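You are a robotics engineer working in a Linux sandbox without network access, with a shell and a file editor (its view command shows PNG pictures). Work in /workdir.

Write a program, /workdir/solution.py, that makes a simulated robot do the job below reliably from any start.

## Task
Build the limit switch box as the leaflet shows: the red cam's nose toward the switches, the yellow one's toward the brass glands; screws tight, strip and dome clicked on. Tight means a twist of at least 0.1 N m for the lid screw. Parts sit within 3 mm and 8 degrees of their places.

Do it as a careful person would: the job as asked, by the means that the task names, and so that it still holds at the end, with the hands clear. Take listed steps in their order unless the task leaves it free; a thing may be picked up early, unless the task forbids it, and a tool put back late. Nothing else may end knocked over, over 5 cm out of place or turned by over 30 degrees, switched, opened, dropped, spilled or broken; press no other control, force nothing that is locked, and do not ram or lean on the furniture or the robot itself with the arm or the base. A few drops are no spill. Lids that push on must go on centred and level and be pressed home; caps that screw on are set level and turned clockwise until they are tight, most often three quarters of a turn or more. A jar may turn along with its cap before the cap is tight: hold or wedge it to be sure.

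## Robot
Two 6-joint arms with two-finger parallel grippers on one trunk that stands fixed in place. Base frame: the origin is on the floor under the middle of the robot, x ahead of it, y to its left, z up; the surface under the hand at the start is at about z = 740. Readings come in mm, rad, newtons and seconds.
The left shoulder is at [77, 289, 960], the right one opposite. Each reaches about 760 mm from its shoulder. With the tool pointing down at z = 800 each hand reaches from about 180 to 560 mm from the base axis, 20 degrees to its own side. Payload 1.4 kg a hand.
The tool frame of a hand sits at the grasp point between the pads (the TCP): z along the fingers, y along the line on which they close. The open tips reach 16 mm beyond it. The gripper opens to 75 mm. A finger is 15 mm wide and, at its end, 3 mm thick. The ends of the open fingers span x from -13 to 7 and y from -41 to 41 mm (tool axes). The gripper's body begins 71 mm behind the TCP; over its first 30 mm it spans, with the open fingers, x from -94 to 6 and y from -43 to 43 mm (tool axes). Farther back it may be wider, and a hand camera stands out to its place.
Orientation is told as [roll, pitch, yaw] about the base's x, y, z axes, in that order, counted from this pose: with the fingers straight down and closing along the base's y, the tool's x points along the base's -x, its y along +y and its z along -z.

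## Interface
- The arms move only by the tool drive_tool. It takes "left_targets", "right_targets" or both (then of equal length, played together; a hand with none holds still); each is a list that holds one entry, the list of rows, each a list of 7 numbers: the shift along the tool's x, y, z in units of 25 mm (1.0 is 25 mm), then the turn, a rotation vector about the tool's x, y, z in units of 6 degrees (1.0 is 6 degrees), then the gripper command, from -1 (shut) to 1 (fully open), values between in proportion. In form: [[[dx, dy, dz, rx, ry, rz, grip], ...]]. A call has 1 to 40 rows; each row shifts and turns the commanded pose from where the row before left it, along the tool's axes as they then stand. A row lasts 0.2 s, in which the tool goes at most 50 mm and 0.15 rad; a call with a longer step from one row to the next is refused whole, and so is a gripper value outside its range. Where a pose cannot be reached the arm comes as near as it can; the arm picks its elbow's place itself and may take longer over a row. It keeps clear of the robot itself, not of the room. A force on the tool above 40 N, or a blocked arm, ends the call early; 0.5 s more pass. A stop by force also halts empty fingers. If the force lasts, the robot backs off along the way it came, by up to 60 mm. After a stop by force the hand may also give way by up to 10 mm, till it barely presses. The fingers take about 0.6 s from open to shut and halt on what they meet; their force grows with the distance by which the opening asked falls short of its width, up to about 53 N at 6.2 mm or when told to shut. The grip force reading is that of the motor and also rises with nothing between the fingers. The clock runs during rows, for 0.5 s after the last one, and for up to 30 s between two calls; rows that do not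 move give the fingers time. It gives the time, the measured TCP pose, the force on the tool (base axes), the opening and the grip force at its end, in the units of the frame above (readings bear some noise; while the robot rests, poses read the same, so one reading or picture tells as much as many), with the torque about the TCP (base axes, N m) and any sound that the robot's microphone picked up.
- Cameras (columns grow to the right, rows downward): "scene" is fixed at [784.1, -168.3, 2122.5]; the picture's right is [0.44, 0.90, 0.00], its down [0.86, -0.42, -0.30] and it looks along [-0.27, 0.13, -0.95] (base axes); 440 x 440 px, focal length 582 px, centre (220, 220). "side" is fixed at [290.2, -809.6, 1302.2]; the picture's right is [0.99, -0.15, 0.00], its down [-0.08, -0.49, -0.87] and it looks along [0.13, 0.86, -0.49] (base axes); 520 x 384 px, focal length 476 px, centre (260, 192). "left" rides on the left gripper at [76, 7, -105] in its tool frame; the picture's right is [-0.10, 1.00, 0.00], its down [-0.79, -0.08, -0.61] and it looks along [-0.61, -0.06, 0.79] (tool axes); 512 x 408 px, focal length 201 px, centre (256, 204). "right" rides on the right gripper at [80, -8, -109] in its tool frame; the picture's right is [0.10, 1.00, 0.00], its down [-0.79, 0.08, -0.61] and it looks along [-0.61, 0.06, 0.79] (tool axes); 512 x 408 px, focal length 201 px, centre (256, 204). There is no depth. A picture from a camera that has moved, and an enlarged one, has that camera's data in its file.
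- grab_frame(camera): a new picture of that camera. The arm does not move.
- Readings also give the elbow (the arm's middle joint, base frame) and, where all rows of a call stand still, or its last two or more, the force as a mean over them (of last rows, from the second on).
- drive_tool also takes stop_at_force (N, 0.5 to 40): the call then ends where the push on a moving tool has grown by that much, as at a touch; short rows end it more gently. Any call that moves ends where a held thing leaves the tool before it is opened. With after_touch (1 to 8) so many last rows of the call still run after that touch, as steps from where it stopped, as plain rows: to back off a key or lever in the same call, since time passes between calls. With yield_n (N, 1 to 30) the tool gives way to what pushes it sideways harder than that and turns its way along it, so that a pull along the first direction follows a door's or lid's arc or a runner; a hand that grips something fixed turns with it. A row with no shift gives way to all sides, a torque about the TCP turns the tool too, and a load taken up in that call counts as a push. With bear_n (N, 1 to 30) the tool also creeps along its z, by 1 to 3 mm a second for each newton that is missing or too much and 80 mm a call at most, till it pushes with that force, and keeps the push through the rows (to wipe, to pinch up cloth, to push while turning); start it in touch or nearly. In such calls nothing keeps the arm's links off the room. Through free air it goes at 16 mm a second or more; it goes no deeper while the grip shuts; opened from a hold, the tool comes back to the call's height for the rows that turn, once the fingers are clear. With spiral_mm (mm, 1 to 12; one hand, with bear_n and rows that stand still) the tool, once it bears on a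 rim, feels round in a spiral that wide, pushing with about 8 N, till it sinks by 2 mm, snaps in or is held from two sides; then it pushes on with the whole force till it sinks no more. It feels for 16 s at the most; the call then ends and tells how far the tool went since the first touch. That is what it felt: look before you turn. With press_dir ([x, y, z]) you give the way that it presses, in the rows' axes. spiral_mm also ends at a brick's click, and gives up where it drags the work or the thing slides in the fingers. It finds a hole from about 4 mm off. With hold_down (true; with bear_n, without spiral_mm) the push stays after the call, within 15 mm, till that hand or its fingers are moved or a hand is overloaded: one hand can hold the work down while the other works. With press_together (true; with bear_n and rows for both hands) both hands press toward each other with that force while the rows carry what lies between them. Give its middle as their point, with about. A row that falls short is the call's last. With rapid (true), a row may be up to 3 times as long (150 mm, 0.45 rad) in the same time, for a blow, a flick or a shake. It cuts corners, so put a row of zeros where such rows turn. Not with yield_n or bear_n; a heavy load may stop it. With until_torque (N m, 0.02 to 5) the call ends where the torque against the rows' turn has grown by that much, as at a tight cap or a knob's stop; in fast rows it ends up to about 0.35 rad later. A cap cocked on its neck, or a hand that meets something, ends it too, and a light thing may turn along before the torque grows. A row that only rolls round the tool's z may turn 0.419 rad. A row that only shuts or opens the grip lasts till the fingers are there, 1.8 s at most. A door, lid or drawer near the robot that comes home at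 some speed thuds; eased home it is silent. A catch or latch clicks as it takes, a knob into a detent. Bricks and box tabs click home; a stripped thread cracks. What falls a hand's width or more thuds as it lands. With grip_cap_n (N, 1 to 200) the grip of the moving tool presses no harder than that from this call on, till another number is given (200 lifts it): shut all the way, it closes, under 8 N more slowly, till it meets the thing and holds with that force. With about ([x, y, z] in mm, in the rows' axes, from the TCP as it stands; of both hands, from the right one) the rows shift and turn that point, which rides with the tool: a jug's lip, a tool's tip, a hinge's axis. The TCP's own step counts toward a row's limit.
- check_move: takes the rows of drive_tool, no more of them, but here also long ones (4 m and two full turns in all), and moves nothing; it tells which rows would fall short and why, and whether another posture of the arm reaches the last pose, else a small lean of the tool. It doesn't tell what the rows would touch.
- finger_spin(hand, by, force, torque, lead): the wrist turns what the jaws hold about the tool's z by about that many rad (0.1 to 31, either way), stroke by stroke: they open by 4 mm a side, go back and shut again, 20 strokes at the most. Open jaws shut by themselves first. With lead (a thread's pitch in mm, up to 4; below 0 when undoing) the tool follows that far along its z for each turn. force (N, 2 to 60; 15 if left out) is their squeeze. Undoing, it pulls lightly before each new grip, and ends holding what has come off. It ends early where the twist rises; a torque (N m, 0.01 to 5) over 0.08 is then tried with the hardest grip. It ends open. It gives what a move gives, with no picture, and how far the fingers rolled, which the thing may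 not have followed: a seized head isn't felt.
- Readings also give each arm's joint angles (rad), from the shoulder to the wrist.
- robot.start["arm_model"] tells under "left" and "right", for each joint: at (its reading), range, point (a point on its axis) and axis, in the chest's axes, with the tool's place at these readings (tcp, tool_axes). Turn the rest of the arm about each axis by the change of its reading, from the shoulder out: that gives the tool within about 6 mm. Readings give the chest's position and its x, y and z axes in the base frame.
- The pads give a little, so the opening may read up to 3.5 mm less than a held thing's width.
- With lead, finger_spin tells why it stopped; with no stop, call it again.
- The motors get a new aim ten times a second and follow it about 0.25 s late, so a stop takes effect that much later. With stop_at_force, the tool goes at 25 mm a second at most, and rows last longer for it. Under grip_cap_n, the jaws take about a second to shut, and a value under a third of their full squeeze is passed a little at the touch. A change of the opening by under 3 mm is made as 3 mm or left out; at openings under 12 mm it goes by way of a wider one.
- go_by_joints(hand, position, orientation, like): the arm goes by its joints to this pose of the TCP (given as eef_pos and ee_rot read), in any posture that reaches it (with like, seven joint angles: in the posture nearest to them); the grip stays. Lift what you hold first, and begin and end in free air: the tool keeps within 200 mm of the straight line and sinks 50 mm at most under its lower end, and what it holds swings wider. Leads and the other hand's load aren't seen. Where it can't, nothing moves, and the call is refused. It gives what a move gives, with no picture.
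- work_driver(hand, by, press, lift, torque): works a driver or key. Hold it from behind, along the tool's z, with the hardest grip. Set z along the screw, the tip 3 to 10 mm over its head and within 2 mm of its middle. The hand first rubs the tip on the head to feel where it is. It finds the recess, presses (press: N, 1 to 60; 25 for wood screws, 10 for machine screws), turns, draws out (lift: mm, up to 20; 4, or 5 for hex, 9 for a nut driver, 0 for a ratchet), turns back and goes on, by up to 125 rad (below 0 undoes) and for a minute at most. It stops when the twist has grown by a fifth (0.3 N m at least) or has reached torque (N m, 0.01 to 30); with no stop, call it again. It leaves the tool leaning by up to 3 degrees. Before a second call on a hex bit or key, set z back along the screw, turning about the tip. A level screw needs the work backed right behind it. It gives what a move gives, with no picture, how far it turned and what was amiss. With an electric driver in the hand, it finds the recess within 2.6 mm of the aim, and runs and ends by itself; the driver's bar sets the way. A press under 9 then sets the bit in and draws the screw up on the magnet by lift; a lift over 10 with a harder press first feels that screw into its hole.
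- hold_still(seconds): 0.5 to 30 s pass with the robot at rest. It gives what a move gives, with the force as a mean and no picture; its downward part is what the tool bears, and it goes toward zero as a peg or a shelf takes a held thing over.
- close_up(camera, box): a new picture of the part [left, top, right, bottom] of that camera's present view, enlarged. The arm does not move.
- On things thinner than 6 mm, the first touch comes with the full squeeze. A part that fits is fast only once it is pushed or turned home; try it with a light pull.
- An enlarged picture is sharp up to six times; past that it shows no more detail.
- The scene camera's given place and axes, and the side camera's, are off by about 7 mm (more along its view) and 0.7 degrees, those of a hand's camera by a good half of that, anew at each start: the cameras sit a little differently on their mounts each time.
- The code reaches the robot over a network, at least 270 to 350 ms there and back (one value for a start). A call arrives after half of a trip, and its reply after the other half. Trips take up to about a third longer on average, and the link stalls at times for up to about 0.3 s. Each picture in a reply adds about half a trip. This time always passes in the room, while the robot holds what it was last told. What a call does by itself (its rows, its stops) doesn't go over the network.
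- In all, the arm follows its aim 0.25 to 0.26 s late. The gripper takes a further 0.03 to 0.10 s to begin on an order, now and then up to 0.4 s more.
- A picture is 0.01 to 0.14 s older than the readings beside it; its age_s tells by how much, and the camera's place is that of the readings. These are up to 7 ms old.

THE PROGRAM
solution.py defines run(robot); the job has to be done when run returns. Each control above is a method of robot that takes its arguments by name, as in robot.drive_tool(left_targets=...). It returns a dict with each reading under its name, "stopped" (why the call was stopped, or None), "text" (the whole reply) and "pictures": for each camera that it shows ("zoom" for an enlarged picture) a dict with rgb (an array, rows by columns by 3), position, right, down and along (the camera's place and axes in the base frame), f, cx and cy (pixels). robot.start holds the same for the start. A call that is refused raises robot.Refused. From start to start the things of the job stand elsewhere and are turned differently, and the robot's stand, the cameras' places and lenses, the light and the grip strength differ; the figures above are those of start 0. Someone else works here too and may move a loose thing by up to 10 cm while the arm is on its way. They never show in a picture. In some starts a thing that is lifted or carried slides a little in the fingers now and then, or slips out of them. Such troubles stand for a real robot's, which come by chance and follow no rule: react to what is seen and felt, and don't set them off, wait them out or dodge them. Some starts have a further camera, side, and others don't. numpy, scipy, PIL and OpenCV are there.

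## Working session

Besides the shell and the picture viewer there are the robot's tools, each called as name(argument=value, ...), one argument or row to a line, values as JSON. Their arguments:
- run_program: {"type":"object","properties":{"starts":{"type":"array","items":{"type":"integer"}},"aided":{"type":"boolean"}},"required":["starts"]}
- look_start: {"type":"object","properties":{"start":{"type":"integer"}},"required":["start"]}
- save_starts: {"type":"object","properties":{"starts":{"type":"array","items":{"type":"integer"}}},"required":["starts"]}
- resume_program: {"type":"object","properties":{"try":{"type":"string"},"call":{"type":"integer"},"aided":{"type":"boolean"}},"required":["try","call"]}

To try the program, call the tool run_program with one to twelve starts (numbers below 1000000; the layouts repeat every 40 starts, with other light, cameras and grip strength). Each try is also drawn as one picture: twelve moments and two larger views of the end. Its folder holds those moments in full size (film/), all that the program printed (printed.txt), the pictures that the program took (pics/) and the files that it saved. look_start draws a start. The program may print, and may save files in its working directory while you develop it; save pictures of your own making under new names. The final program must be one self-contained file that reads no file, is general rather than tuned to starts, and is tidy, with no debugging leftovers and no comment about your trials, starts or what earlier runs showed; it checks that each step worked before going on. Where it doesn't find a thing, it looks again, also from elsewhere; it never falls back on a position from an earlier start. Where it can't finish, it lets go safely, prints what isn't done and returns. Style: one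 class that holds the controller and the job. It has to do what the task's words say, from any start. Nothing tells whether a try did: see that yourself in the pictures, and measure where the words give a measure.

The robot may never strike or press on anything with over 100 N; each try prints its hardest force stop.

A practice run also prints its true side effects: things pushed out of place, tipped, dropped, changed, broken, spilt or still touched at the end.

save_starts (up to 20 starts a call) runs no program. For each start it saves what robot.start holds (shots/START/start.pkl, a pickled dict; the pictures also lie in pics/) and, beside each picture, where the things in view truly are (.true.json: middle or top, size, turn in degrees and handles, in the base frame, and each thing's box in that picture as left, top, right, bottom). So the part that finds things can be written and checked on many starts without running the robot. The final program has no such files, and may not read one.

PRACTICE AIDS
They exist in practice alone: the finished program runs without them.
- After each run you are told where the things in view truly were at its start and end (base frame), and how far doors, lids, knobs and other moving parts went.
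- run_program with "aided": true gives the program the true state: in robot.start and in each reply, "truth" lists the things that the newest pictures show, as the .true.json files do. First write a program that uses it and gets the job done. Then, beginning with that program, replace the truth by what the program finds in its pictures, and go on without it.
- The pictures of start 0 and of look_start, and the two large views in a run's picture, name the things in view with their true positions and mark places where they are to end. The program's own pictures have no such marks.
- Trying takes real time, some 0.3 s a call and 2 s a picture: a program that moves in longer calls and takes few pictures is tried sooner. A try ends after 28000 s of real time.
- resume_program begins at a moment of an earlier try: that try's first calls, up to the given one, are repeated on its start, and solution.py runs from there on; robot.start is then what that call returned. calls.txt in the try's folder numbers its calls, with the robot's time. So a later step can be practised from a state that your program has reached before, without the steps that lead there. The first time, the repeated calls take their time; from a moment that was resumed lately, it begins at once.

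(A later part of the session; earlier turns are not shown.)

run_program(
  starts=[55,56,58,59,60,61,63,64,65,66,67,68],
)

```text
start 55: the program ran to its end; ended at 2502 s after 965 calls; force stops 0; side effects: sb driver power is still touched; picture: runs/037_start55/film.png
truly, at the start (base frame, mm): switch box base middle [369.0, 227.0, 796.0], turned 174.0 degrees; micro switch middle [438.0, 353.0, 753.0], turned -100.0 degrees; micro switch middle [398.0, 405.0, 753.0], turned -71.0 degrees; switch spacer middle [567.0, 78.0, 743.0], turned 128.0 degrees; red cam middle [440.0, 572.0, 748.0], turned 141.0 degrees; yellow cam middle [402.0, 130.0, 748.0], turned -46.0 degrees; switch box lid middle [324.0, -43.0, 769.0], turned -103.0 degrees; beacon drum middle [498.0, 100.0, 752.0], turned 167.0 degrees; terminal strip middle [506.0, 473.0, 747.0], turned 9.0 degrees; lid screw middle [394.0, -179.0, 749.0], turned -163.0 degrees; clear dome middle [410.0, -304.0, 755.0], turned 167.0 degrees; electric cross screwdriver middle [560.0, 390.0, 899.0], turned -86.0 degrees; way bar (green end pushed in: it drives in; red: o middle [555.0, 389.0, 848.0], slid to 5.0 (shut -5.0, open 5.0); electric cross screwdriver shaft middle [561.0, 390.0, 795.0], turned to 0.0 degrees (shut 0.0, open 360.0)
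truly, at the end (base frame, mm): switch box base middle [346.0, 191.0, 796.0], turned 24.0 degrees; micro switch middle [316.0, 180.0, 785.0], turned 24.0 degrees; micro switch middle [316.0, 180.0, 795.0], turned 24.0 degrees; switch spacer middle [567.0, 78.0, 743.0], turned 128.0 degrees; red cam middle [342.0, 191.0, 788.0], turned -156.0 degrees; yellow cam middle [346.0, 190.0, 804.0], turned -66.0 degrees; switch box lid middle [325.0, -135.0, 769.0], turned -103.0 degrees; beacon drum middle [498.0, 100.0, 752.0], turned 167.0 degrees; terminal strip middle [377.0, 207.0, 788.0], turned 25.0 degrees; lid screw middle [420.0, -161.0, 752.0], turned 179.0 degrees; clear dome middle [410.0, -304.0, 755.0], turned 167.0 degrees; electric cross screwdriver middle [562.0, 390.0, 981.0], turned -85.0 degrees; way bar (green end pushed in: it drives in; red: o middle [557.0, 390.0, 931.0], slid to 5.0 (shut -5.0, open 5.0); electric cross screwdriver shaft middle [561.0, 390.0, 877.0], turned to -0.0 degrees (shut 0.0, open 360.0); leaflet middle [771.0, 78.0, 873.0], turned -83.0 degrees; parts bin middle [775.0, 657.0, 782.0], turned -86.0 degrees
truly, parts that move: way bar (green end pushed in: it drives in; red: o slides from -5 (shut) to 5 (open) mm: 5 at the start, 5 to 5 on the way, 5 at the end; electric cross screwdriver shaft turns from 0 (shut) to 360 (open) degrees: 0 at the start, 0 to 0 on the way, -0 at the end
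CRASHED

start 56: the program ran to its end; ended at 146 s after 54 calls; force stops 0; side effects: none; picture: runs/037_start56/film.png
truly, at the start (base frame, mm): switch box base middle [511.0, 149.0, 796.0], turned -161.0 degrees; micro switch middle [442.0, 303.0, 753.0], turned -64.0 degrees; micro switch middle [386.0, 248.0, 759.0], turned -85.0 degrees; switch spacer middle [310.0, 136.0, 743.0], turned -4.0 degrees; red cam middle [461.0, 475.0, 748.0], turned -170.0 degrees; yellow cam middle [507.0, 46.0, 748.0], turned 106.0 degrees; switch box lid middle [588.0, -157.0, 777.0], turned 84.0 degrees; beacon drum middle [342.0, -168.0, 752.0], turned 22.0 degrees; terminal strip middle [479.0, -150.0, 756.0], turned 98.0 degrees; lid screw middle [447.0, 30.0, 744.0], turned -71.0 degrees; lid screw middle [440.0, -214.0, 752.0], turned -105.0 degrees; clear dome middle [438.0, -330.0, 760.0], turned -170.0 degrees; electric cross screwdriver middle [579.0, 294.0, 899.0], turned -86.0 degrees; way bar (green end pushed in: it drives in; red: o middle [574.0, 294.0, 848.0], slid to 5.0 (shut -5.0, open 5.0)
truly, at the end (base frame, mm): switch box base middle [511.0, 149.0, 796.0], turned -161.0 degrees; micro switch middle [442.0, 303.0, 753.0], turned -64.0 degrees; micro switch middle [386.0, 248.0, 759.0], turned -85.0 degrees; switch spacer middle [310.0, 136.0, 743.0], turned -4.0 degrees; red cam middle [461.0, 475.0, 748.0], turned -170.0 degrees; yellow cam middle [507.0, 46.0, 748.0], turned 106.0 degrees; switch box lid middle [588.0, -157.0, 777.0], turned 84.0 degrees; beacon drum middle [342.0, -168.0, 752.0], turned 22.0 degrees; terminal strip middle [479.0, -150.0, 756.0], turned 98.0 degrees; lid screw middle [447.0,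 30.0, 744.0], turned -71.0 degrees; lid screw middle [440.0, -214.0, 752.0], turned -105.0 degrees; clear dome middle [438.0, -330.0, 760.0], turned -170.0 degrees
truly, parts that move: way bar (green end pushed in: it drives in; red: o slides from -5 (shut) to 5 (open) mm: 5 at the start, 5 to 5 on the way, 5 at the end; electric cross screwdriver shaft turns from 0 (shut) to 360 (open) degrees: 0 at the start, 0 to 0 on the way, 0 at the end
Stopped, as the right camera lost sight of the base. Not done: find the driver; find the parts; set the base within reach; fit the lower switch; fit the spacer; fit the upper switch; fit the red cam; fit the yellow cam; fit the strip; set the base within reach of the driver; fit the lid; fit the first screw; fit the second screw; tighten the first screw; tighten the second screw; put the driver back; fit the drum; fit the dome

start 58: the program ran to its end; ended at 174 s after 57 calls; force stops 0; side effects: none; picture: runs/037_start58/film.png
truly, at the start (base frame, mm): switch box base middle [460.0, -41.0, 796.0], turned 125.0 degrees; micro switch middle [465.0, 297.0, 753.0], turned -71.0 degrees; micro switch middle [400.0, 229.0, 758.0], turned -85.0 degrees; switch spacer middle [330.0, 125.0, 743.0], turned 88.0 degrees; red cam middle [474.0, 244.0, 756.0], turned 94.0 degrees; yellow cam middle [532.0, 302.0, 748.0], turned 153.0 degrees; switch box lid middle [484.0, -337.0, 776.0], turned -91.0 degrees; beacon drum middle [341.0, -328.0, 752.0], turned -41.0 degrees; terminal strip middle [522.0, 349.0, 754.0], turned 107.0 degrees; lid screw middle [293.0, 74.0, 744.0], turned -172.0 degrees; clear dome middle [285.0, 10.0, 755.0], turned -24.0 degrees; electric cross screwdriver middle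 [581.0, 267.0, 899.0], turned -90.0 degrees; way bar (green end pushed in: it drives in; red: o middle [576.0, 267.0, 848.0], slid to 5.0 (shut -5.0, open 5.0); electric cross screwdriver shaft middle [582.0, 267.0, 795.0], turned to 0.0 degrees (shut 0.0, open 360.0)
truly, at the end (base frame, mm): switch box base middle [460.0, -41.0, 796.0], turned 125.0 degrees; micro switch middle [465.0, 297.0, 753.0], turned -71.0 degrees; micro switch middle [400.0, 229.0, 758.0], turned -85.0 degrees; switch spacer middle [330.0, 125.0, 743.0], turned 88.0 degrees; red cam middle [474.0, 244.0, 756.0], turned 94.0 degrees; yellow cam middle [532.0, 302.0, 748.0], turned 153.0 degrees; switch box lid middle [484.0, -337.0, 776.0], turned -91.0 degrees; beacon drum middle [341.0, -328.0, 752.0], turned -41.0 degrees; terminal strip middle [522.0, 349.0, 754.0], turned 107.0 degrees; lid screw middle [293.0, 74.0, 744.0], turned -172.0 degrees; lid screw middle [606.0, 83.0, 744.0], turned -9.0 degrees; clear dome middle [285.0, 10.0, 755.0], turned -24.0 degrees
truly, parts that move: way bar (green end pushed in: it drives in; red: o slides from -5 (shut) to 5 (open) mm: 5 at the start, 5 to 5 on the way, 5 at the end; electric cross screwdriver shaft turns from 0 (shut) to 360 (open) degrees: 0 at the start, 0 to 0 on the way, 0 at the end
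Stopped, as the right camera lost sight of the base. Not done: find the driver; find the parts; set the base within reach; fit the lower switch; fit the spacer; fit the upper switch; fit the red cam; fit the yellow cam; fit the strip; set the base within reach of the driver; fit the lid; fit the first screw; fit the second screw; tighten the first screw; tighten the second screw; put the driver back; fit the drum; fit the dome

start 59: the program ran to its end; ended at 2441 s after 886 calls; force stops 0; side effects: sb lid is still touched; picture: runs/037_start59/film.png
truly, at the start (base frame, mm): switch box base middle [323.0, 17.0, 796.0], turned -36.0 degrees; micro switch middle [346.0, 311.0, 753.0], turned -73.0 degrees; micro switch middle [326.0, 256.0, 753.0], turned -95.0 degrees; switch spacer middle [211.0, 139.0, 743.0], turned 21.0 degrees; red cam middle [454.0, 407.0, 748.0], turned -70.0 degrees; yellow cam middle [339.0, 201.0, 756.0], turned -139.0 degrees; switch box lid middle [536.0, -260.0, 774.0], turned -153.0 degrees; beacon drum middle [519.0, 66.0, 752.0], turned -68.0 degrees; terminal strip middle [411.0, 152.0, 748.0], turned -43.0 degrees; lid screw middle [450.0, -45.0, 744.0], turned 128.0 degrees; lid screw middle [323.0, -107.0, 750.0], turned 172.0 degrees; clear dome middle [530.0, -10.0, 755.0], turned -93.0 degrees; electric cross screwdriver middle [485.0, 302.0, 899.0], turned -87.0 degrees; way bar (green end pushed in: it drives in; red: o middle [481.0, 301.0, 848.0], slid to 5.0 (shut -5.0, open 5.0); electric cross screwdriver shaft middle [486.0, 302.0, 795.0], turned to 0.0 degrees (shut 0.0, open 360.0)
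truly, at the end (base frame, mm): switch box base middle [372.0, 17.0, 796.0], turned 26.0 degrees; micro switch middle [343.0, 6.0, 785.0], turned 26.0 degrees; micro switch middle [382.0, 365.0, 753.0], turned 165.0 degrees; switch spacer middle [340.0, 4.0, 793.0], turned 25.0 degrees; red cam middle [369.0, 18.0, 788.0], turned -155.0 degrees; yellow cam middle [352.0, 157.0, 748.0], turned -112.0 degrees; switch box lid middle [540.0, -262.0, 932.0], turned -153.0 degrees; beacon drum middle [519.0, 66.0, 752.0], turned -68.0 degrees; terminal strip middle [292.0, 97.0, 748.0], turned -71.0 degrees; lid screw middle [450.0, -45.0, 744.0], turned 128.0 degrees; lid screw middle [323.0, -107.0, 750.0], turned 172.0 degrees; clear dome middle [530.0, -10.0, 755.0], turned -93.0 degrees; small gland box middle [790.0, -436.0, 830.0], turned -85.0 degrees; small gland box middle [790.0, -432.0, 770.0], turned -90.0 degrees; leaflet middle [696.0, 87.0, 873.0], turned -93.0 degrees; electric cross screwdriver middle [485.0, 302.0, 899.0], turned -87.0 degrees
truly, parts that move: way bar (green end pushed in: it drives in; red: o slides from -5 (shut) to 5 (open) mm: 5 at the start, 5 to 5 on the way, 5 at the end; electric cross screwdriver shaft turns from 0 (shut) to 360 (open) degrees: 0 at the start, 0 to 0 on the way, 0 at the end
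Stopped, as it went wrong 5 times. Not done: fit the lid; fit the first screw; fit the second screw; tighten the first screw; tighten the second screw; put the driver back; fit the drum; fit the dome
The hands could not be cleared, as it went wrong 5 times.

start 60: the program ran to its end; ended at 793 s after 189 calls; force stops 0; side effects: none; picture: runs/037_start60/film.png
truly, at the start (base frame, mm): switch box base middle [515.0, -116.0, 796.0], turned -110.0 degrees; micro switch middle [443.0, 205.0, 753.0], turned -66.0 degrees; micro switch middle [408.0, 131.0, 753.0], turned -112.0 degrees; switch spacer middle [358.0, -66.0, 743.0], turned -13.0 degrees; red cam middle [501.0, 334.0, 748.0], turned -72.0 degrees; yellow cam middle [515.0, 194.0, 754.0], turned 16.0 degrees; switch box lid middle [540.0, -363.0, 777.0], turned 96.0 degrees; beacon drum middle [364.0, -146.0, 752.0], turned 164.0 degrees; terminal strip middle [595.0, 260.0, 748.0], turned -34.0 degrees; lid screw middle [318.0, -5.0, 744.0], turned 122.0 degrees; lid screw middle [326.0, -339.0, 744.0], turned 129.0 degrees; clear dome middle [280.0, -204.0, 755.0], turned -97.0 degrees; electric cross screwdriver middle [575.0, 175.0, 899.0], turned -91.0 degrees; way bar (green end pushed in: it drives in; red: o middle [570.0, 175.0, 848.0], slid to 5.0 (shut -5.0, open 5.0); electric cross screwdriver shaft middle [575.0, 175.0, 795.0], turned to 0.0 degrees (shut 0.0, open 360.0); leaflet middle [771.0, -131.0, 873.0], turned -99.0 degrees
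truly, at the end (base frame, mm): switch box base middle [515.0, -116.0, 796.0], turned -110.0 degrees; micro switch middle [443.0, 205.0, 753.0], turned -66.0 degrees; micro switch middle [408.0, 131.0, 753.0], turned -112.0 degrees; switch spacer middle [358.0, -66.0, 743.0], turned -13.0 degrees; red cam middle [501.0, 334.0, 748.0], turned -72.0 degrees; yellow cam middle [515.0, 194.0, 754.0], turned 16.0 degrees; switch box lid middle [540.0, -363.0, 777.0], turned 96.0 degrees; beacon drum middle [364.0, -146.0, 752.0], turned 164.0 degrees; terminal strip middle [595.0, 260.0, 748.0], turned -34.0 degrees; lid screw middle [318.0, -5.0, 744.0], turned 122.0 degrees; lid screw middle [326.0, -339.0, 744.0], turned 129.0 degrees; clear dome middle [280.0, -204.0, 755.0], turned -97.0 degrees
truly, parts that move: way bar (green end pushed in: it drives in; red: o slides from -5 (shut) to 5 (open) mm: 5 at the start, 5 to 5 on the way, 5 at the end; electric cross screwdriver shaft turns from 0 (shut) to 360 (open) degrees: 0 at the start, 0 to 0 on the way, 0 at the end
Stopped, as it went wrong 5 times. Not done: set the base within reach; fit the lower switch; fit the spacer; fit the upper switch; fit the red cam; fit the yellow cam; fit the strip; set the base within reach of the driver; fit the lid; fit the first screw; fit the second screw; tighten the first screw; tighten the second screw; put the driver back; fit the drum; fit the dome

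start 61: the program ran to its end; ended at 2502 s after 836 calls; force stops 0; side effects: none; picture: runs/037_start61/film.png
truly, at the start (base frame, mm): switch box base middle [425.0, 97.0, 796.0], turned 117.0 degrees; micro switch middle [404.0, 340.0, 753.0], turned -69.0 degrees; micro switch middle [390.0, 240.0, 754.0], turned -104.0 degrees; switch spacer middle [474.0, 451.0, 743.0], turned 2.0 degrees; red cam middle [621.0, 131.0, 748.0], turned 144.0 degrees; yellow cam middle [481.0, 239.0, 756.0], turned -113.0 degrees; switch box lid middle [539.0, -280.0, 776.0], turned 107.0 degrees; beacon drum middle [353.0, -83.0, 752.0], turned 118.0 degrees; terminal strip middle [282.0, 223.0, 748.0], turned 128.0 degrees; lid screw middle [580.0, -46.0, 744.0], turned -65.0 degrees; lid screw middle [442.0, -85.0, 744.0], turned 168.0 degrees; clear dome middle [421.0, -304.0, 760.0], turned -43.0 degrees; electric cross screwdriver middle [580.0, 307.0, 899.0], turned -86.0 degrees; way bar (green end pushed in: it drives in; red: o middle [575.0, 307.0, 848.0], slid to 5.0 (shut -5.0, open 5.0); electric cross screwdriver shaft middle [581.0, 307.0, 795.0], turned to 0.0 degrees (shut 0.0, open 360.0)
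truly, at the end (base frame, mm): switch box base middle [367.0, 43.0, 796.0], turned -155.0 degrees; micro switch middle [397.0, 54.0, 785.0], turned -155.0 degrees; micro switch middle [397.0, 54.0, 795.0], turned -155.0 degrees; switch spacer middle [335.0, 162.0, 743.0], turned -24.0 degrees; red cam middle [621.0, 131.0, 748.0], turned 144.0 degrees; yellow cam middle [481.0, 239.0, 756.0], turned -113.0 degrees; switch box lid middle [539.0, -280.0, 776.0], turned 107.0 degrees; beacon drum middle [353.0, -83.0, 752.0], turned 118.0 degrees; terminal strip middle [282.0, 223.0, 748.0], turned 128.0 degrees; lid screw middle [580.0, -46.0, 744.0], turned -65.0 degrees; lid screw middle [442.0, -85.0, 744.0], turned 168.0 degrees; clear dome middle [421.0, -304.0, 760.0], turned -43.0 degrees
truly, parts that move: way bar (green end pushed in: it drives in; red: o slides from -5 (shut) to 5 (open) mm: 5 at the start, 5 to 5 on the way, 5 at the end; electric cross screwdriver shaft turns from 0 (shut) to 360 (open) degrees: 0 at the start, 0 to 0 on the way, 0 at the end
CRASHED

start 63: the program ran to its end; ended at 2193 s after 706 calls; force stops 0; side effects: sb lid is still touched; picture: runs/037_start63/film.png
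truly, at the start (base frame, mm): switch box base middle [337.0, -14.0, 796.0], turned 105.0 degrees; micro switch middle [446.0, 260.0, 753.0], turned -82.0 degrees; micro switch middle [459.0, 321.0, 753.0], turned -103.0 degrees; switch spacer middle [446.0, 171.0, 743.0], turned -79.0 degrees; red cam middle [441.0, 51.0, 748.0], turned 62.0 degrees; yellow cam middle [517.0, 292.0, 754.0], turned -172.0 degrees; switch box lid middle [560.0, -186.0, 777.0], turned 73.0 degrees; beacon drum middle [481.0, -347.0, 752.0], turned 156.0 degrees; terminal strip middle [316.0, 396.0, 748.0], turned 103.0 degrees; lid screw middle [456.0, 124.0, 744.0], turned 166.0 degrees; lid screw middle [334.0, 142.0, 744.0], turned 62.0 degrees; clear dome middle [355.0, -202.0, 755.0], turned 65.0 degrees; electric cross screwdriver middle [578.0, 302.0, 899.0], turned -85.0 degrees; way bar (green end pushed in: it drives in; red: o middle [573.0, 302.0, 848.0], slid to 5.0 (shut -5.0, open 5.0); electric cross screwdriver shaft middle [579.0, 302.0, 795.0], turned to 0.0 degrees (shut 0.0, open 360.0)
truly, at the end (base frame, mm): switch box base middle [324.0, -24.0, 796.0], turned -156.0 degrees; micro switch middle [428.0, 326.0, 753.0], turned 81.0 degrees; micro switch middle [306.0, 328.0, 745.0], turned 124.0 degrees; switch spacer middle [374.0, -326.0, 743.0], turned -58.0 degrees; red cam middle [441.0, 51.0, 748.0], turned 62.0 degrees; yellow cam middle [517.0, 292.0, 754.0], turned -172.0 degrees; switch box lid middle [183.0, -561.0, 1006.0], turned -50.0 degrees; beacon drum middle [481.0, -347.0, 752.0], turned 156.0 degrees; terminal strip middle [291.0, 255.0, 748.0], turned -99.0 degrees; lid screw middle [456.0, 124.0, 744.0], turned 166.0 degrees; lid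 screw middle [334.0, 142.0, 744.0], turned 62.0 degrees; clear dome middle [355.0, -202.0, 755.0], turned 65.0 degrees; electric cross screwdriver middle [578.0, 302.0, 899.0], turned -85.0 degrees; way bar (green end pushed in: it drives in; red: o middle [573.0, 302.0, 848.0], slid to 5.0 (shut -5.0, open 5.0); electric cross screwdriver shaft middle [579.0, 302.0, 795.0], turned to 0.0 degrees (shut 0.0, open 360.0)
truly, parts that move: way bar (green end pushed in: it drives in; red: o slides from -5 (shut) to 5 (open) mm: 5 at the start, 5 to 5 on the way, 5 at the end; electric cross screwdriver shaft turns from 0 (shut) to 360 (open) degrees: 0 at the start, 0 to 0 on the way, 0 at the end
CRASHED

start 64: the program ran to its end; ended at 937 s after 322 calls; force stops 0; side effects: none; picture: runs/037_start64/film.png
truly, at the start (base frame, mm): switch box base middle [455.0, 4.0, 796.0], turned 86.0 degrees; micro switch middle [269.0, 209.0, 759.0], turned -99.0 degrees; micro switch middle [326.0, 205.0, 753.0], turned -109.0 degrees; switch spacer middle [328.0, -112.0, 743.0], turned 146.0 degrees; red cam middle [177.0, 299.0, 748.0], turned -86.0 degrees; yellow cam middle [253.0, 66.0, 748.0], turned 175.0 degrees; switch box lid middle [433.0, -313.0, 777.0], turned -49.0 degrees; beacon drum middle [283.0, -283.0, 756.0], turned 19.0 degrees; terminal strip middle [176.0, -20.0, 748.0], turned -141.0 degrees; lid screw middle [514.0, -459.0, 744.0], turned -97.0 degrees; lid screw middle [262.0, -374.0, 744.0], turned 91.0 degrees; clear dome middle [290.0, -202.0, 759.0], turned -71.0 degrees; electric cross screwdriver middle [464.0, 209.0, 899.0], turned -85.0 degrees; way bar (green end pushed in: it drives in; red: o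 middle [459.0, 209.0, 848.0], slid to 5.0 (shut -5.0, open 5.0); electric cross screwdriver shaft middle [465.0, 209.0, 795.0], turned to 0.0 degrees (shut 0.0, open 360.0); leaflet middle [685.0, 18.0, 873.0], turned -82.0 degrees
truly, at the end (base frame, mm): switch box base middle [455.0, 4.0, 796.0], turned 86.0 degrees; micro switch middle [269.0, 209.0, 759.0], turned -99.0 degrees; micro switch middle [326.0, 205.0, 753.0], turned -109.0 degrees; switch spacer middle [328.0, -112.0, 743.0], turned 146.0 degrees; red cam middle [177.0, 299.0, 748.0], turned -86.0 degrees; yellow cam middle [253.0, 66.0, 748.0], turned 175.0 degrees; switch box lid middle [433.0, -313.0, 777.0], turned -49.0 degrees; beacon drum middle [283.0, -283.0, 756.0], turned 19.0 degrees; terminal strip middle [176.0, -20.0, 748.0], turned -141.0 degrees; lid screw middle [514.0, -459.0, 744.0], turned -97.0 degrees; lid screw middle [262.0, -374.0, 744.0], turned 91.0 degrees; clear dome middle [290.0, -202.0, 759.0], turned -71.0 degrees
truly, parts that move: way bar (green end pushed in: it drives in; red: o slides from -5 (shut) to 5 (open) mm: 5 at the start, 5 to 5 on the way, 5 at the end; electric cross screwdriver shaft turns from 0 (shut) to 360 (open) degrees: 0 at the start, 0 to 0 on the way, 0 at the end
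Stopped, as it went wrong 5 times. Not done: set the base within reach; fit the lower switch; fit the spacer; fit the upper switch; fit the red cam; fit the yellow cam; fit the strip; set the base within reach of the driver; fit the lid; fit the first screw; fit the second screw; tighten the first screw; tighten the second screw; put the driver back; fit the drum; fit the dome

start 65: the program ran to its end; ended at 2502 s after 868 calls; force stops 0; side effects: none; picture: runs/037_start65/film.png
truly, at the start (base frame, mm): switch box base middle [312.0, -33.0, 796.0], turned -152.0 degrees; micro switch middle [417.0, 255.0, 753.0], turned -120.0 degrees; micro switch middle [384.0, 186.0, 753.0], turned -96.0 degrees; switch spacer middle [405.0, 306.0, 751.0], turned 140.0 degrees; red cam middle [405.0, 81.0, 748.0], turned -140.0 degrees; yellow cam middle [513.0, 130.0, 748.0], turned 62.0 degrees; switch box lid middle [472.0, -257.0, 777.0], turned 81.0 degrees; beacon drum middle [478.0, 15.0, 752.0], turned -143.0 degrees; terminal strip middle [269.0, 168.0, 748.0], turned -133.0 degrees; lid screw middle [322.0, -196.0, 752.0], turned -71.0 degrees; lid screw middle [213.0, -324.0, 744.0], turned 75.0 degrees; clear dome middle [350.0, -278.0, 763.0], turned 8.0 degrees; electric cross screwdriver middle [526.0, 236.0, 899.0], turned -96.0 degrees; way bar (green end pushed in: it drives in; red: o middle [522.0, 236.0, 848.0], slid to 5.0 (shut -5.0, open 5.0); electric cross screwdriver shaft middle [527.0, 235.0, 795.0], turned to 0.0 degrees (shut 0.0, open 360.0); leaflet middle [662.0, -65.0, 873.0], turned -98.0 degrees
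truly, at the end (base frame, mm): switch box base middle [346.0, -27.0, 796.0], turned 11.0 degrees; micro switch middle [342.0, 71.0, 745.0], turned -9.0 degrees; micro switch middle [284.0, 69.0, 745.0], turned 55.0 degrees; switch spacer middle [312.0, -30.0, 783.0], turned -170.0 degrees; red cam middle [405.0, 81.0, 748.0], turned -140.0 degrees; yellow cam middle [513.0, 130.0, 748.0], turned 62.0 degrees; switch box lid middle [472.0, -257.0, 777.0], turned 81.0 degrees; beacon drum middle [478.0, 15.0, 752.0], turned -143.0 degrees; terminal strip middle [312.0, 173.0, 756.0], turned 33.0 degrees; lid screw middle [322.0, -196.0, 752.0], turned -71.0 degrees; clear dome middle [350.0, -278.0, 763.0], turned 8.0 degrees; small gland box middle [701.0, -543.0, 830.0], turned -94.0 degrees; small gland box middle [701.0, -539.0, 770.0], turned -99.0 degrees; leaflet middle [662.0, -65.0, 873.0], turned -98.0 degrees
truly, parts that move: way bar (green end pushed in: it drives in; red: o slides from -5 (shut) to 5 (open) mm: 5 at the start, 5 to 5 on the way, 5 at the end; electric cross screwdriver shaft turns from 0 (shut) to 360 (open) degrees: 0 at the start, 0 to 0 on the way, 0 at the end
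CRASHED

start 66: the program ran to its end; ended at 2524 s after 924 calls; force stops 0; side effects: sb lid is still touched; picture: runs/037_start66/film.png
truly, at the start (base frame, mm): switch box base middle [346.0, -137.0, 796.0], turned -5.0 degrees; micro switch middle [397.0, 212.0, 754.0], turned -89.0 degrees; micro switch middle [449.0, 112.0, 753.0], turned -94.0 degrees; switch spacer middle [306.0, 96.0, 743.0], turned 4.0 degrees; red cam middle [372.0, 46.0, 754.0], turned 118.0 degrees; yellow cam middle [405.0, -3.0, 748.0], turned -113.0 degrees; switch box lid middle [539.0, -68.0, 769.0], turned -54.0 degrees; beacon drum middle [472.0, -530.0, 752.0], turned -142.0 degrees; terminal strip middle [500.0, 247.0, 756.0], turned 135.0 degrees; lid screw middle [455.0, -340.0, 752.0], turned -122.0 degrees; lid screw middle [538.0, -403.0, 752.0], turned -54.0 degrees; clear dome middle [570.0, -259.0, 763.0], turned 84.0 degrees; electric cross screwdriver middle [591.0, 148.0, 899.0], turned -91.0 degrees; way bar (green end pushed in: it drives in; red: o middle [587.0, 149.0, 848.0], slid to 5.0 (shut -5.0, open 5.0); electric cross screwdriver shaft middle [592.0, 148.0, 795.0], turned to 0.0 degrees (shut 0.0, open 360.0)
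truly, at the end (base frame, mm): switch box base middle [369.0, -130.0, 796.0], turned 25.0 degrees; micro switch middle [339.0, -141.0, 791.0], turned 24.0 degrees; micro switch middle [351.0, -323.0, 745.0], turned 148.0 degrees; switch spacer middle [336.0, -142.0, 783.0], turned 24.0 degrees; red cam middle [365.0, -128.0, 788.0], turned -156.0 degrees; yellow cam middle [405.0, -3.0, 748.0], turned -113.0 degrees; switch box lid middle [541.0, -66.0, 844.0], turned -54.0 degrees; beacon drum middle [472.0, -530.0, 752.0], turned -142.0 degrees; terminal strip middle [303.0, 169.0, 748.0], turned 169.0 degrees; lid screw middle [455.0, -340.0, 752.0], turned -122.0 degrees; lid screw middle [538.0, -403.0, 752.0], turned -54.0 degrees; clear dome middle [570.0, -259.0, 763.0], turned 84.0 degrees; way bar (green end pushed in: it drives in; red: o middle [587.0, 149.0, 848.0], slid to 5.0 (shut -5.0, open 5.0); electric cross screwdriver middle [591.0, 148.0, 899.0], turned -91.0 degrees; leaflet middle [788.0, -88.0, 873.0], turned -103.0 degrees
truly, parts that move: way bar (green end pushed in: it drives in; red: o slides from -5 (shut) to 5 (open) mm: 5 at the start, 5 to 5 on the way, 5 at the end; electric cross screwdriver shaft turns from 0 (shut) to 360 (open) degrees: 0 at the start, 0 to 0 on the way, 0 at the end
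Stopped, as the box was lost from sight. Not done: fit the lid; fit the first screw; fit the second screw; tighten the first screw; tighten the second screw; put the driver back; fit the drum; fit the dome
The hands could not be cleared, as the box was lost from sight.

start 67: the program ran to its end; ended at 140 s after 50 calls; force stops 0; side effects: none; picture: runs/037_start67/film.png
truly, at the start (base frame, mm): switch box base middle [593.0, 85.0, 796.0], turned 161.0 degrees; micro switch middle [504.0, 200.0, 753.0], turned -74.0 degrees; micro switch middle [479.0, 271.0, 753.0], turned -82.0 degrees; switch spacer middle [436.0, 169.0, 751.0], turned 19.0 degrees; red cam middle [364.0, 186.0, 748.0], turned 68.0 degrees; yellow cam middle [571.0, 307.0, 756.0], turned -24.0 degrees; switch box lid middle [631.0, -240.0, 777.0], turned -86.0 degrees; beacon drum middle [628.0, -76.0, 752.0], turned 84.0 degrees; terminal strip middle [414.0, -59.0, 748.0], turned -17.0 degrees; lid screw middle [342.0, 19.0, 744.0], turned -119.0 degrees; lid screw middle [477.0, -211.0, 752.0], turned -179.0 degrees; clear dome middle [520.0, -373.0, 759.0], turned -180.0 degrees
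truly, at the end (base frame, mm): switch box base middle [593.0, 85.0, 796.0], turned 161.0 degrees; micro switch middle [504.0, 200.0, 753.0], turned -74.0 degrees; micro switch middle [479.0, 271.0, 753.0], turned -82.0 degrees; switch spacer middle [436.0, 169.0, 751.0], turned 19.0 degrees; red cam middle [364.0, 186.0, 748.0], turned 68.0 degrees; yellow cam middle [571.0, 307.0, 756.0], turned -24.0 degrees; switch box lid middle [631.0, -240.0, 777.0], turned -86.0 degrees; beacon drum middle [628.0, -76.0, 752.0], turned 84.0 degrees; terminal strip middle [414.0, -59.0, 748.0], turned -17.0 degrees; lid screw middle [342.0, 19.0, 744.0], turned -119.0 degrees; lid screw middle [477.0, -211.0, 752.0], turned -179.0 degrees; clear dome middle [520.0, -373.0, 759.0], turned -180.0 degrees
truly, parts that move: way bar (green end pushed in: it drives in; red: o slides from -5 (shut) to 5 (open) mm: 5 at the start, 5 to 5 on the way, 5 at the end; electric cross screwdriver shaft turns from 0 (shut) to 360 (open) degrees: 0 at the start, 0 to 0 on the way, 0 at the end
Stopped, as the right camera lost sight of the base. Not done: find the driver; find the parts; set the base within reach; fit the lower switch; fit the spacer; fit the upper switch; fit the red cam; fit the yellow cam; fit the strip; set the base within reach of the driver; fit the lid; fit the first screw; fit the second screw; tighten the first screw; tighten the second screw; put the driver back; fit the drum; fit the dome

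start 68: the program ran to its end; ended at 638 s after 204 calls; force stops 0; side effects: sb base is still touched; picture: runs/037_start68/film.png
truly, at the start (base frame, mm): switch box base middle [506.0, 91.0, 796.0], turned -116.0 degrees; micro switch middle [437.0, 341.0, 753.0], turned -85.0 degrees; micro switch middle [425.0, 286.0, 753.0], turned -119.0 degrees; switch spacer middle [286.0, 120.0, 743.0], turned -179.0 degrees; red cam middle [385.0, 163.0, 751.0], turned -152.0 degrees; yellow cam middle [360.0, 67.0, 748.0], turned -126.0 degrees; switch box lid middle [513.0, -226.0, 777.0], turned -90.0 degrees; beacon drum middle [294.0, 44.0, 752.0], turned -78.0 degrees; terminal strip middle [309.0, 283.0, 752.0], turned 52.0 degrees; lid screw middle [491.0, -373.0, 744.0], turned -153.0 degrees; lid screw middle [398.0, -22.0, 744.0], turned -131.0 degrees; clear dome middle [327.0, -65.0, 755.0], turned -38.0 degrees; electric cross screwdriver middle [559.0, 274.0, 899.0], turned -90.0 degrees; way bar (green end pushed in: it drives in; red: o middle [554.0, 274.0, 848.0], slid to 5.0 (shut -5.0, open 5.0); electric cross screwdriver shaft middle [560.0, 274.0, 795.0], turned to 0.0 degrees (shut 0.0, open 360.0)
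truly, at the end (base frame, mm): switch box base middle [492.0, 96.0, 1013.0], turned -116.0 degrees; micro switch middle [437.0, 341.0, 753.0], turned -85.0 degrees; micro switch middle [425.0, 286.0, 753.0], turned -119.0 degrees; switch spacer middle [286.0, 120.0, 743.0], turned -179.0 degrees; red cam middle [385.0, 163.0, 751.0], turned -152.0 degrees; yellow cam middle [360.0, 67.0, 748.0], turned -126.0 degrees; switch box lid middle [513.0, -226.0, 777.0], turned -90.0 degrees; beacon drum middle [294.0, 44.0, 752.0], turned -78.0 degrees; terminal strip middle [309.0, 283.0, 752.0], turned 52.0 degrees; lid screw middle [491.0, -373.0, 744.0], turned -153.0 degrees; lid screw middle [398.0, -22.0, 744.0], turned -131.0 degrees; clear dome middle [327.0, -65.0, 755.0], turned -38.0 degrees; electric cross screwdriver middle [559.0, 274.0, 899.0], turned -90.0 degrees; electric cross screwdriver shaft middle [560.0, 274.0, 795.0], turned to 0.0 degrees (shut 0.0, open 360.0); leaflet middle [753.0, -60.0, 873.0], turned -85.0 degrees
truly, parts that move: way bar (green end pushed in: it drives in; red: o slides from -5 (shut) to 5 (open) mm: 5 at the start, 5 to 5 on the way, 5 at the end; electric cross screwdriver shaft turns from 0 (shut) to 360 (open) degrees: 0 at the start, 0 to 0 on the way, 0 at the end
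Stopped, as it went wrong 5 times. Not done: set the base within reach; fit the lower switch; fit the spacer; fit the upper switch; fit the red cam; fit the yellow cam; fit the strip; set the base within reach of the driver; fit the lid; fit the first screw; fit the second screw; tighten the first screw; tighten the second screw; put the driver back; fit the drum; fit the dome
The hands could not be cleared, as it went wrong 5 times.
```

```bash
cd /workdir; ls runs | tail -15; wc -l src/*
```

```text
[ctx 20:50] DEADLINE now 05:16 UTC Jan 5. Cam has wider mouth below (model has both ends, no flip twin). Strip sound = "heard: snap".
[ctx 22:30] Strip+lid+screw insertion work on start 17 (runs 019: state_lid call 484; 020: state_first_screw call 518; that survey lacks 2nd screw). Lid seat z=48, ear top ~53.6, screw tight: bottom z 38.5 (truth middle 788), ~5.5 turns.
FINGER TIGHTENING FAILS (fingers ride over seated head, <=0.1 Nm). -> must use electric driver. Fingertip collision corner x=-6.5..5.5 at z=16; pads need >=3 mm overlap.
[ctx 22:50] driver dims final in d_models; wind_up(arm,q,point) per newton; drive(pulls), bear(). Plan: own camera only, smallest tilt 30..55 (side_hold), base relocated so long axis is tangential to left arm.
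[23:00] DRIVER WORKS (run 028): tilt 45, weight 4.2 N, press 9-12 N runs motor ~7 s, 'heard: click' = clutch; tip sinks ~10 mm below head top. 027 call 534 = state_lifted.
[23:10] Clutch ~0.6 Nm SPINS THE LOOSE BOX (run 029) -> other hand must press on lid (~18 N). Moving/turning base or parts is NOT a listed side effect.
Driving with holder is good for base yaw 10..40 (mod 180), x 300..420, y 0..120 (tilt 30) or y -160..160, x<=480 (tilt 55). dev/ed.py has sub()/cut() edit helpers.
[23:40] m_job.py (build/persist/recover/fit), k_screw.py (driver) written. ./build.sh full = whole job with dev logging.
[01:55 Jan4] Screw upending: light grip by position (cap is quantised +25 N) + stroke on lid boss works. Sim is the bottleneck (1-2 s real per sim s): always run 12 starts.
[03:15 Jan4] applying fixes A-M after run 035 (nominal self-collision, taboo, line of sight, confirm from vantages, press ramp).
[04:00 Jan4] askew holds, site_trouble, dev/t_lay.py = offline plan test on all layouts. dev/full.py continues after failed steps (cap 2500 s).
035_start54
036_start0
036_start1
037_start55
037_start56
037_start58
037_start59
037_start60
037_start61
037_start63
037_start64
037_start65
037_start66
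037_start67
037_start68
   384 src/a_geometry.py
   143 src/b_arm.py
   125 src/c_search.py
   213 src/d_models.py
    35 src/d_steps.py
   196 src/e_space.py
   153 src/e_tfind.py
   215 src/f_robot.py
   114 src/g_sight.py
   141 src/h_survey.py
   194 src/i_plan.py
   273 src/j_handle.py
   102 src/k_screw.py
   134 src/m_job.py
  2422 total
```

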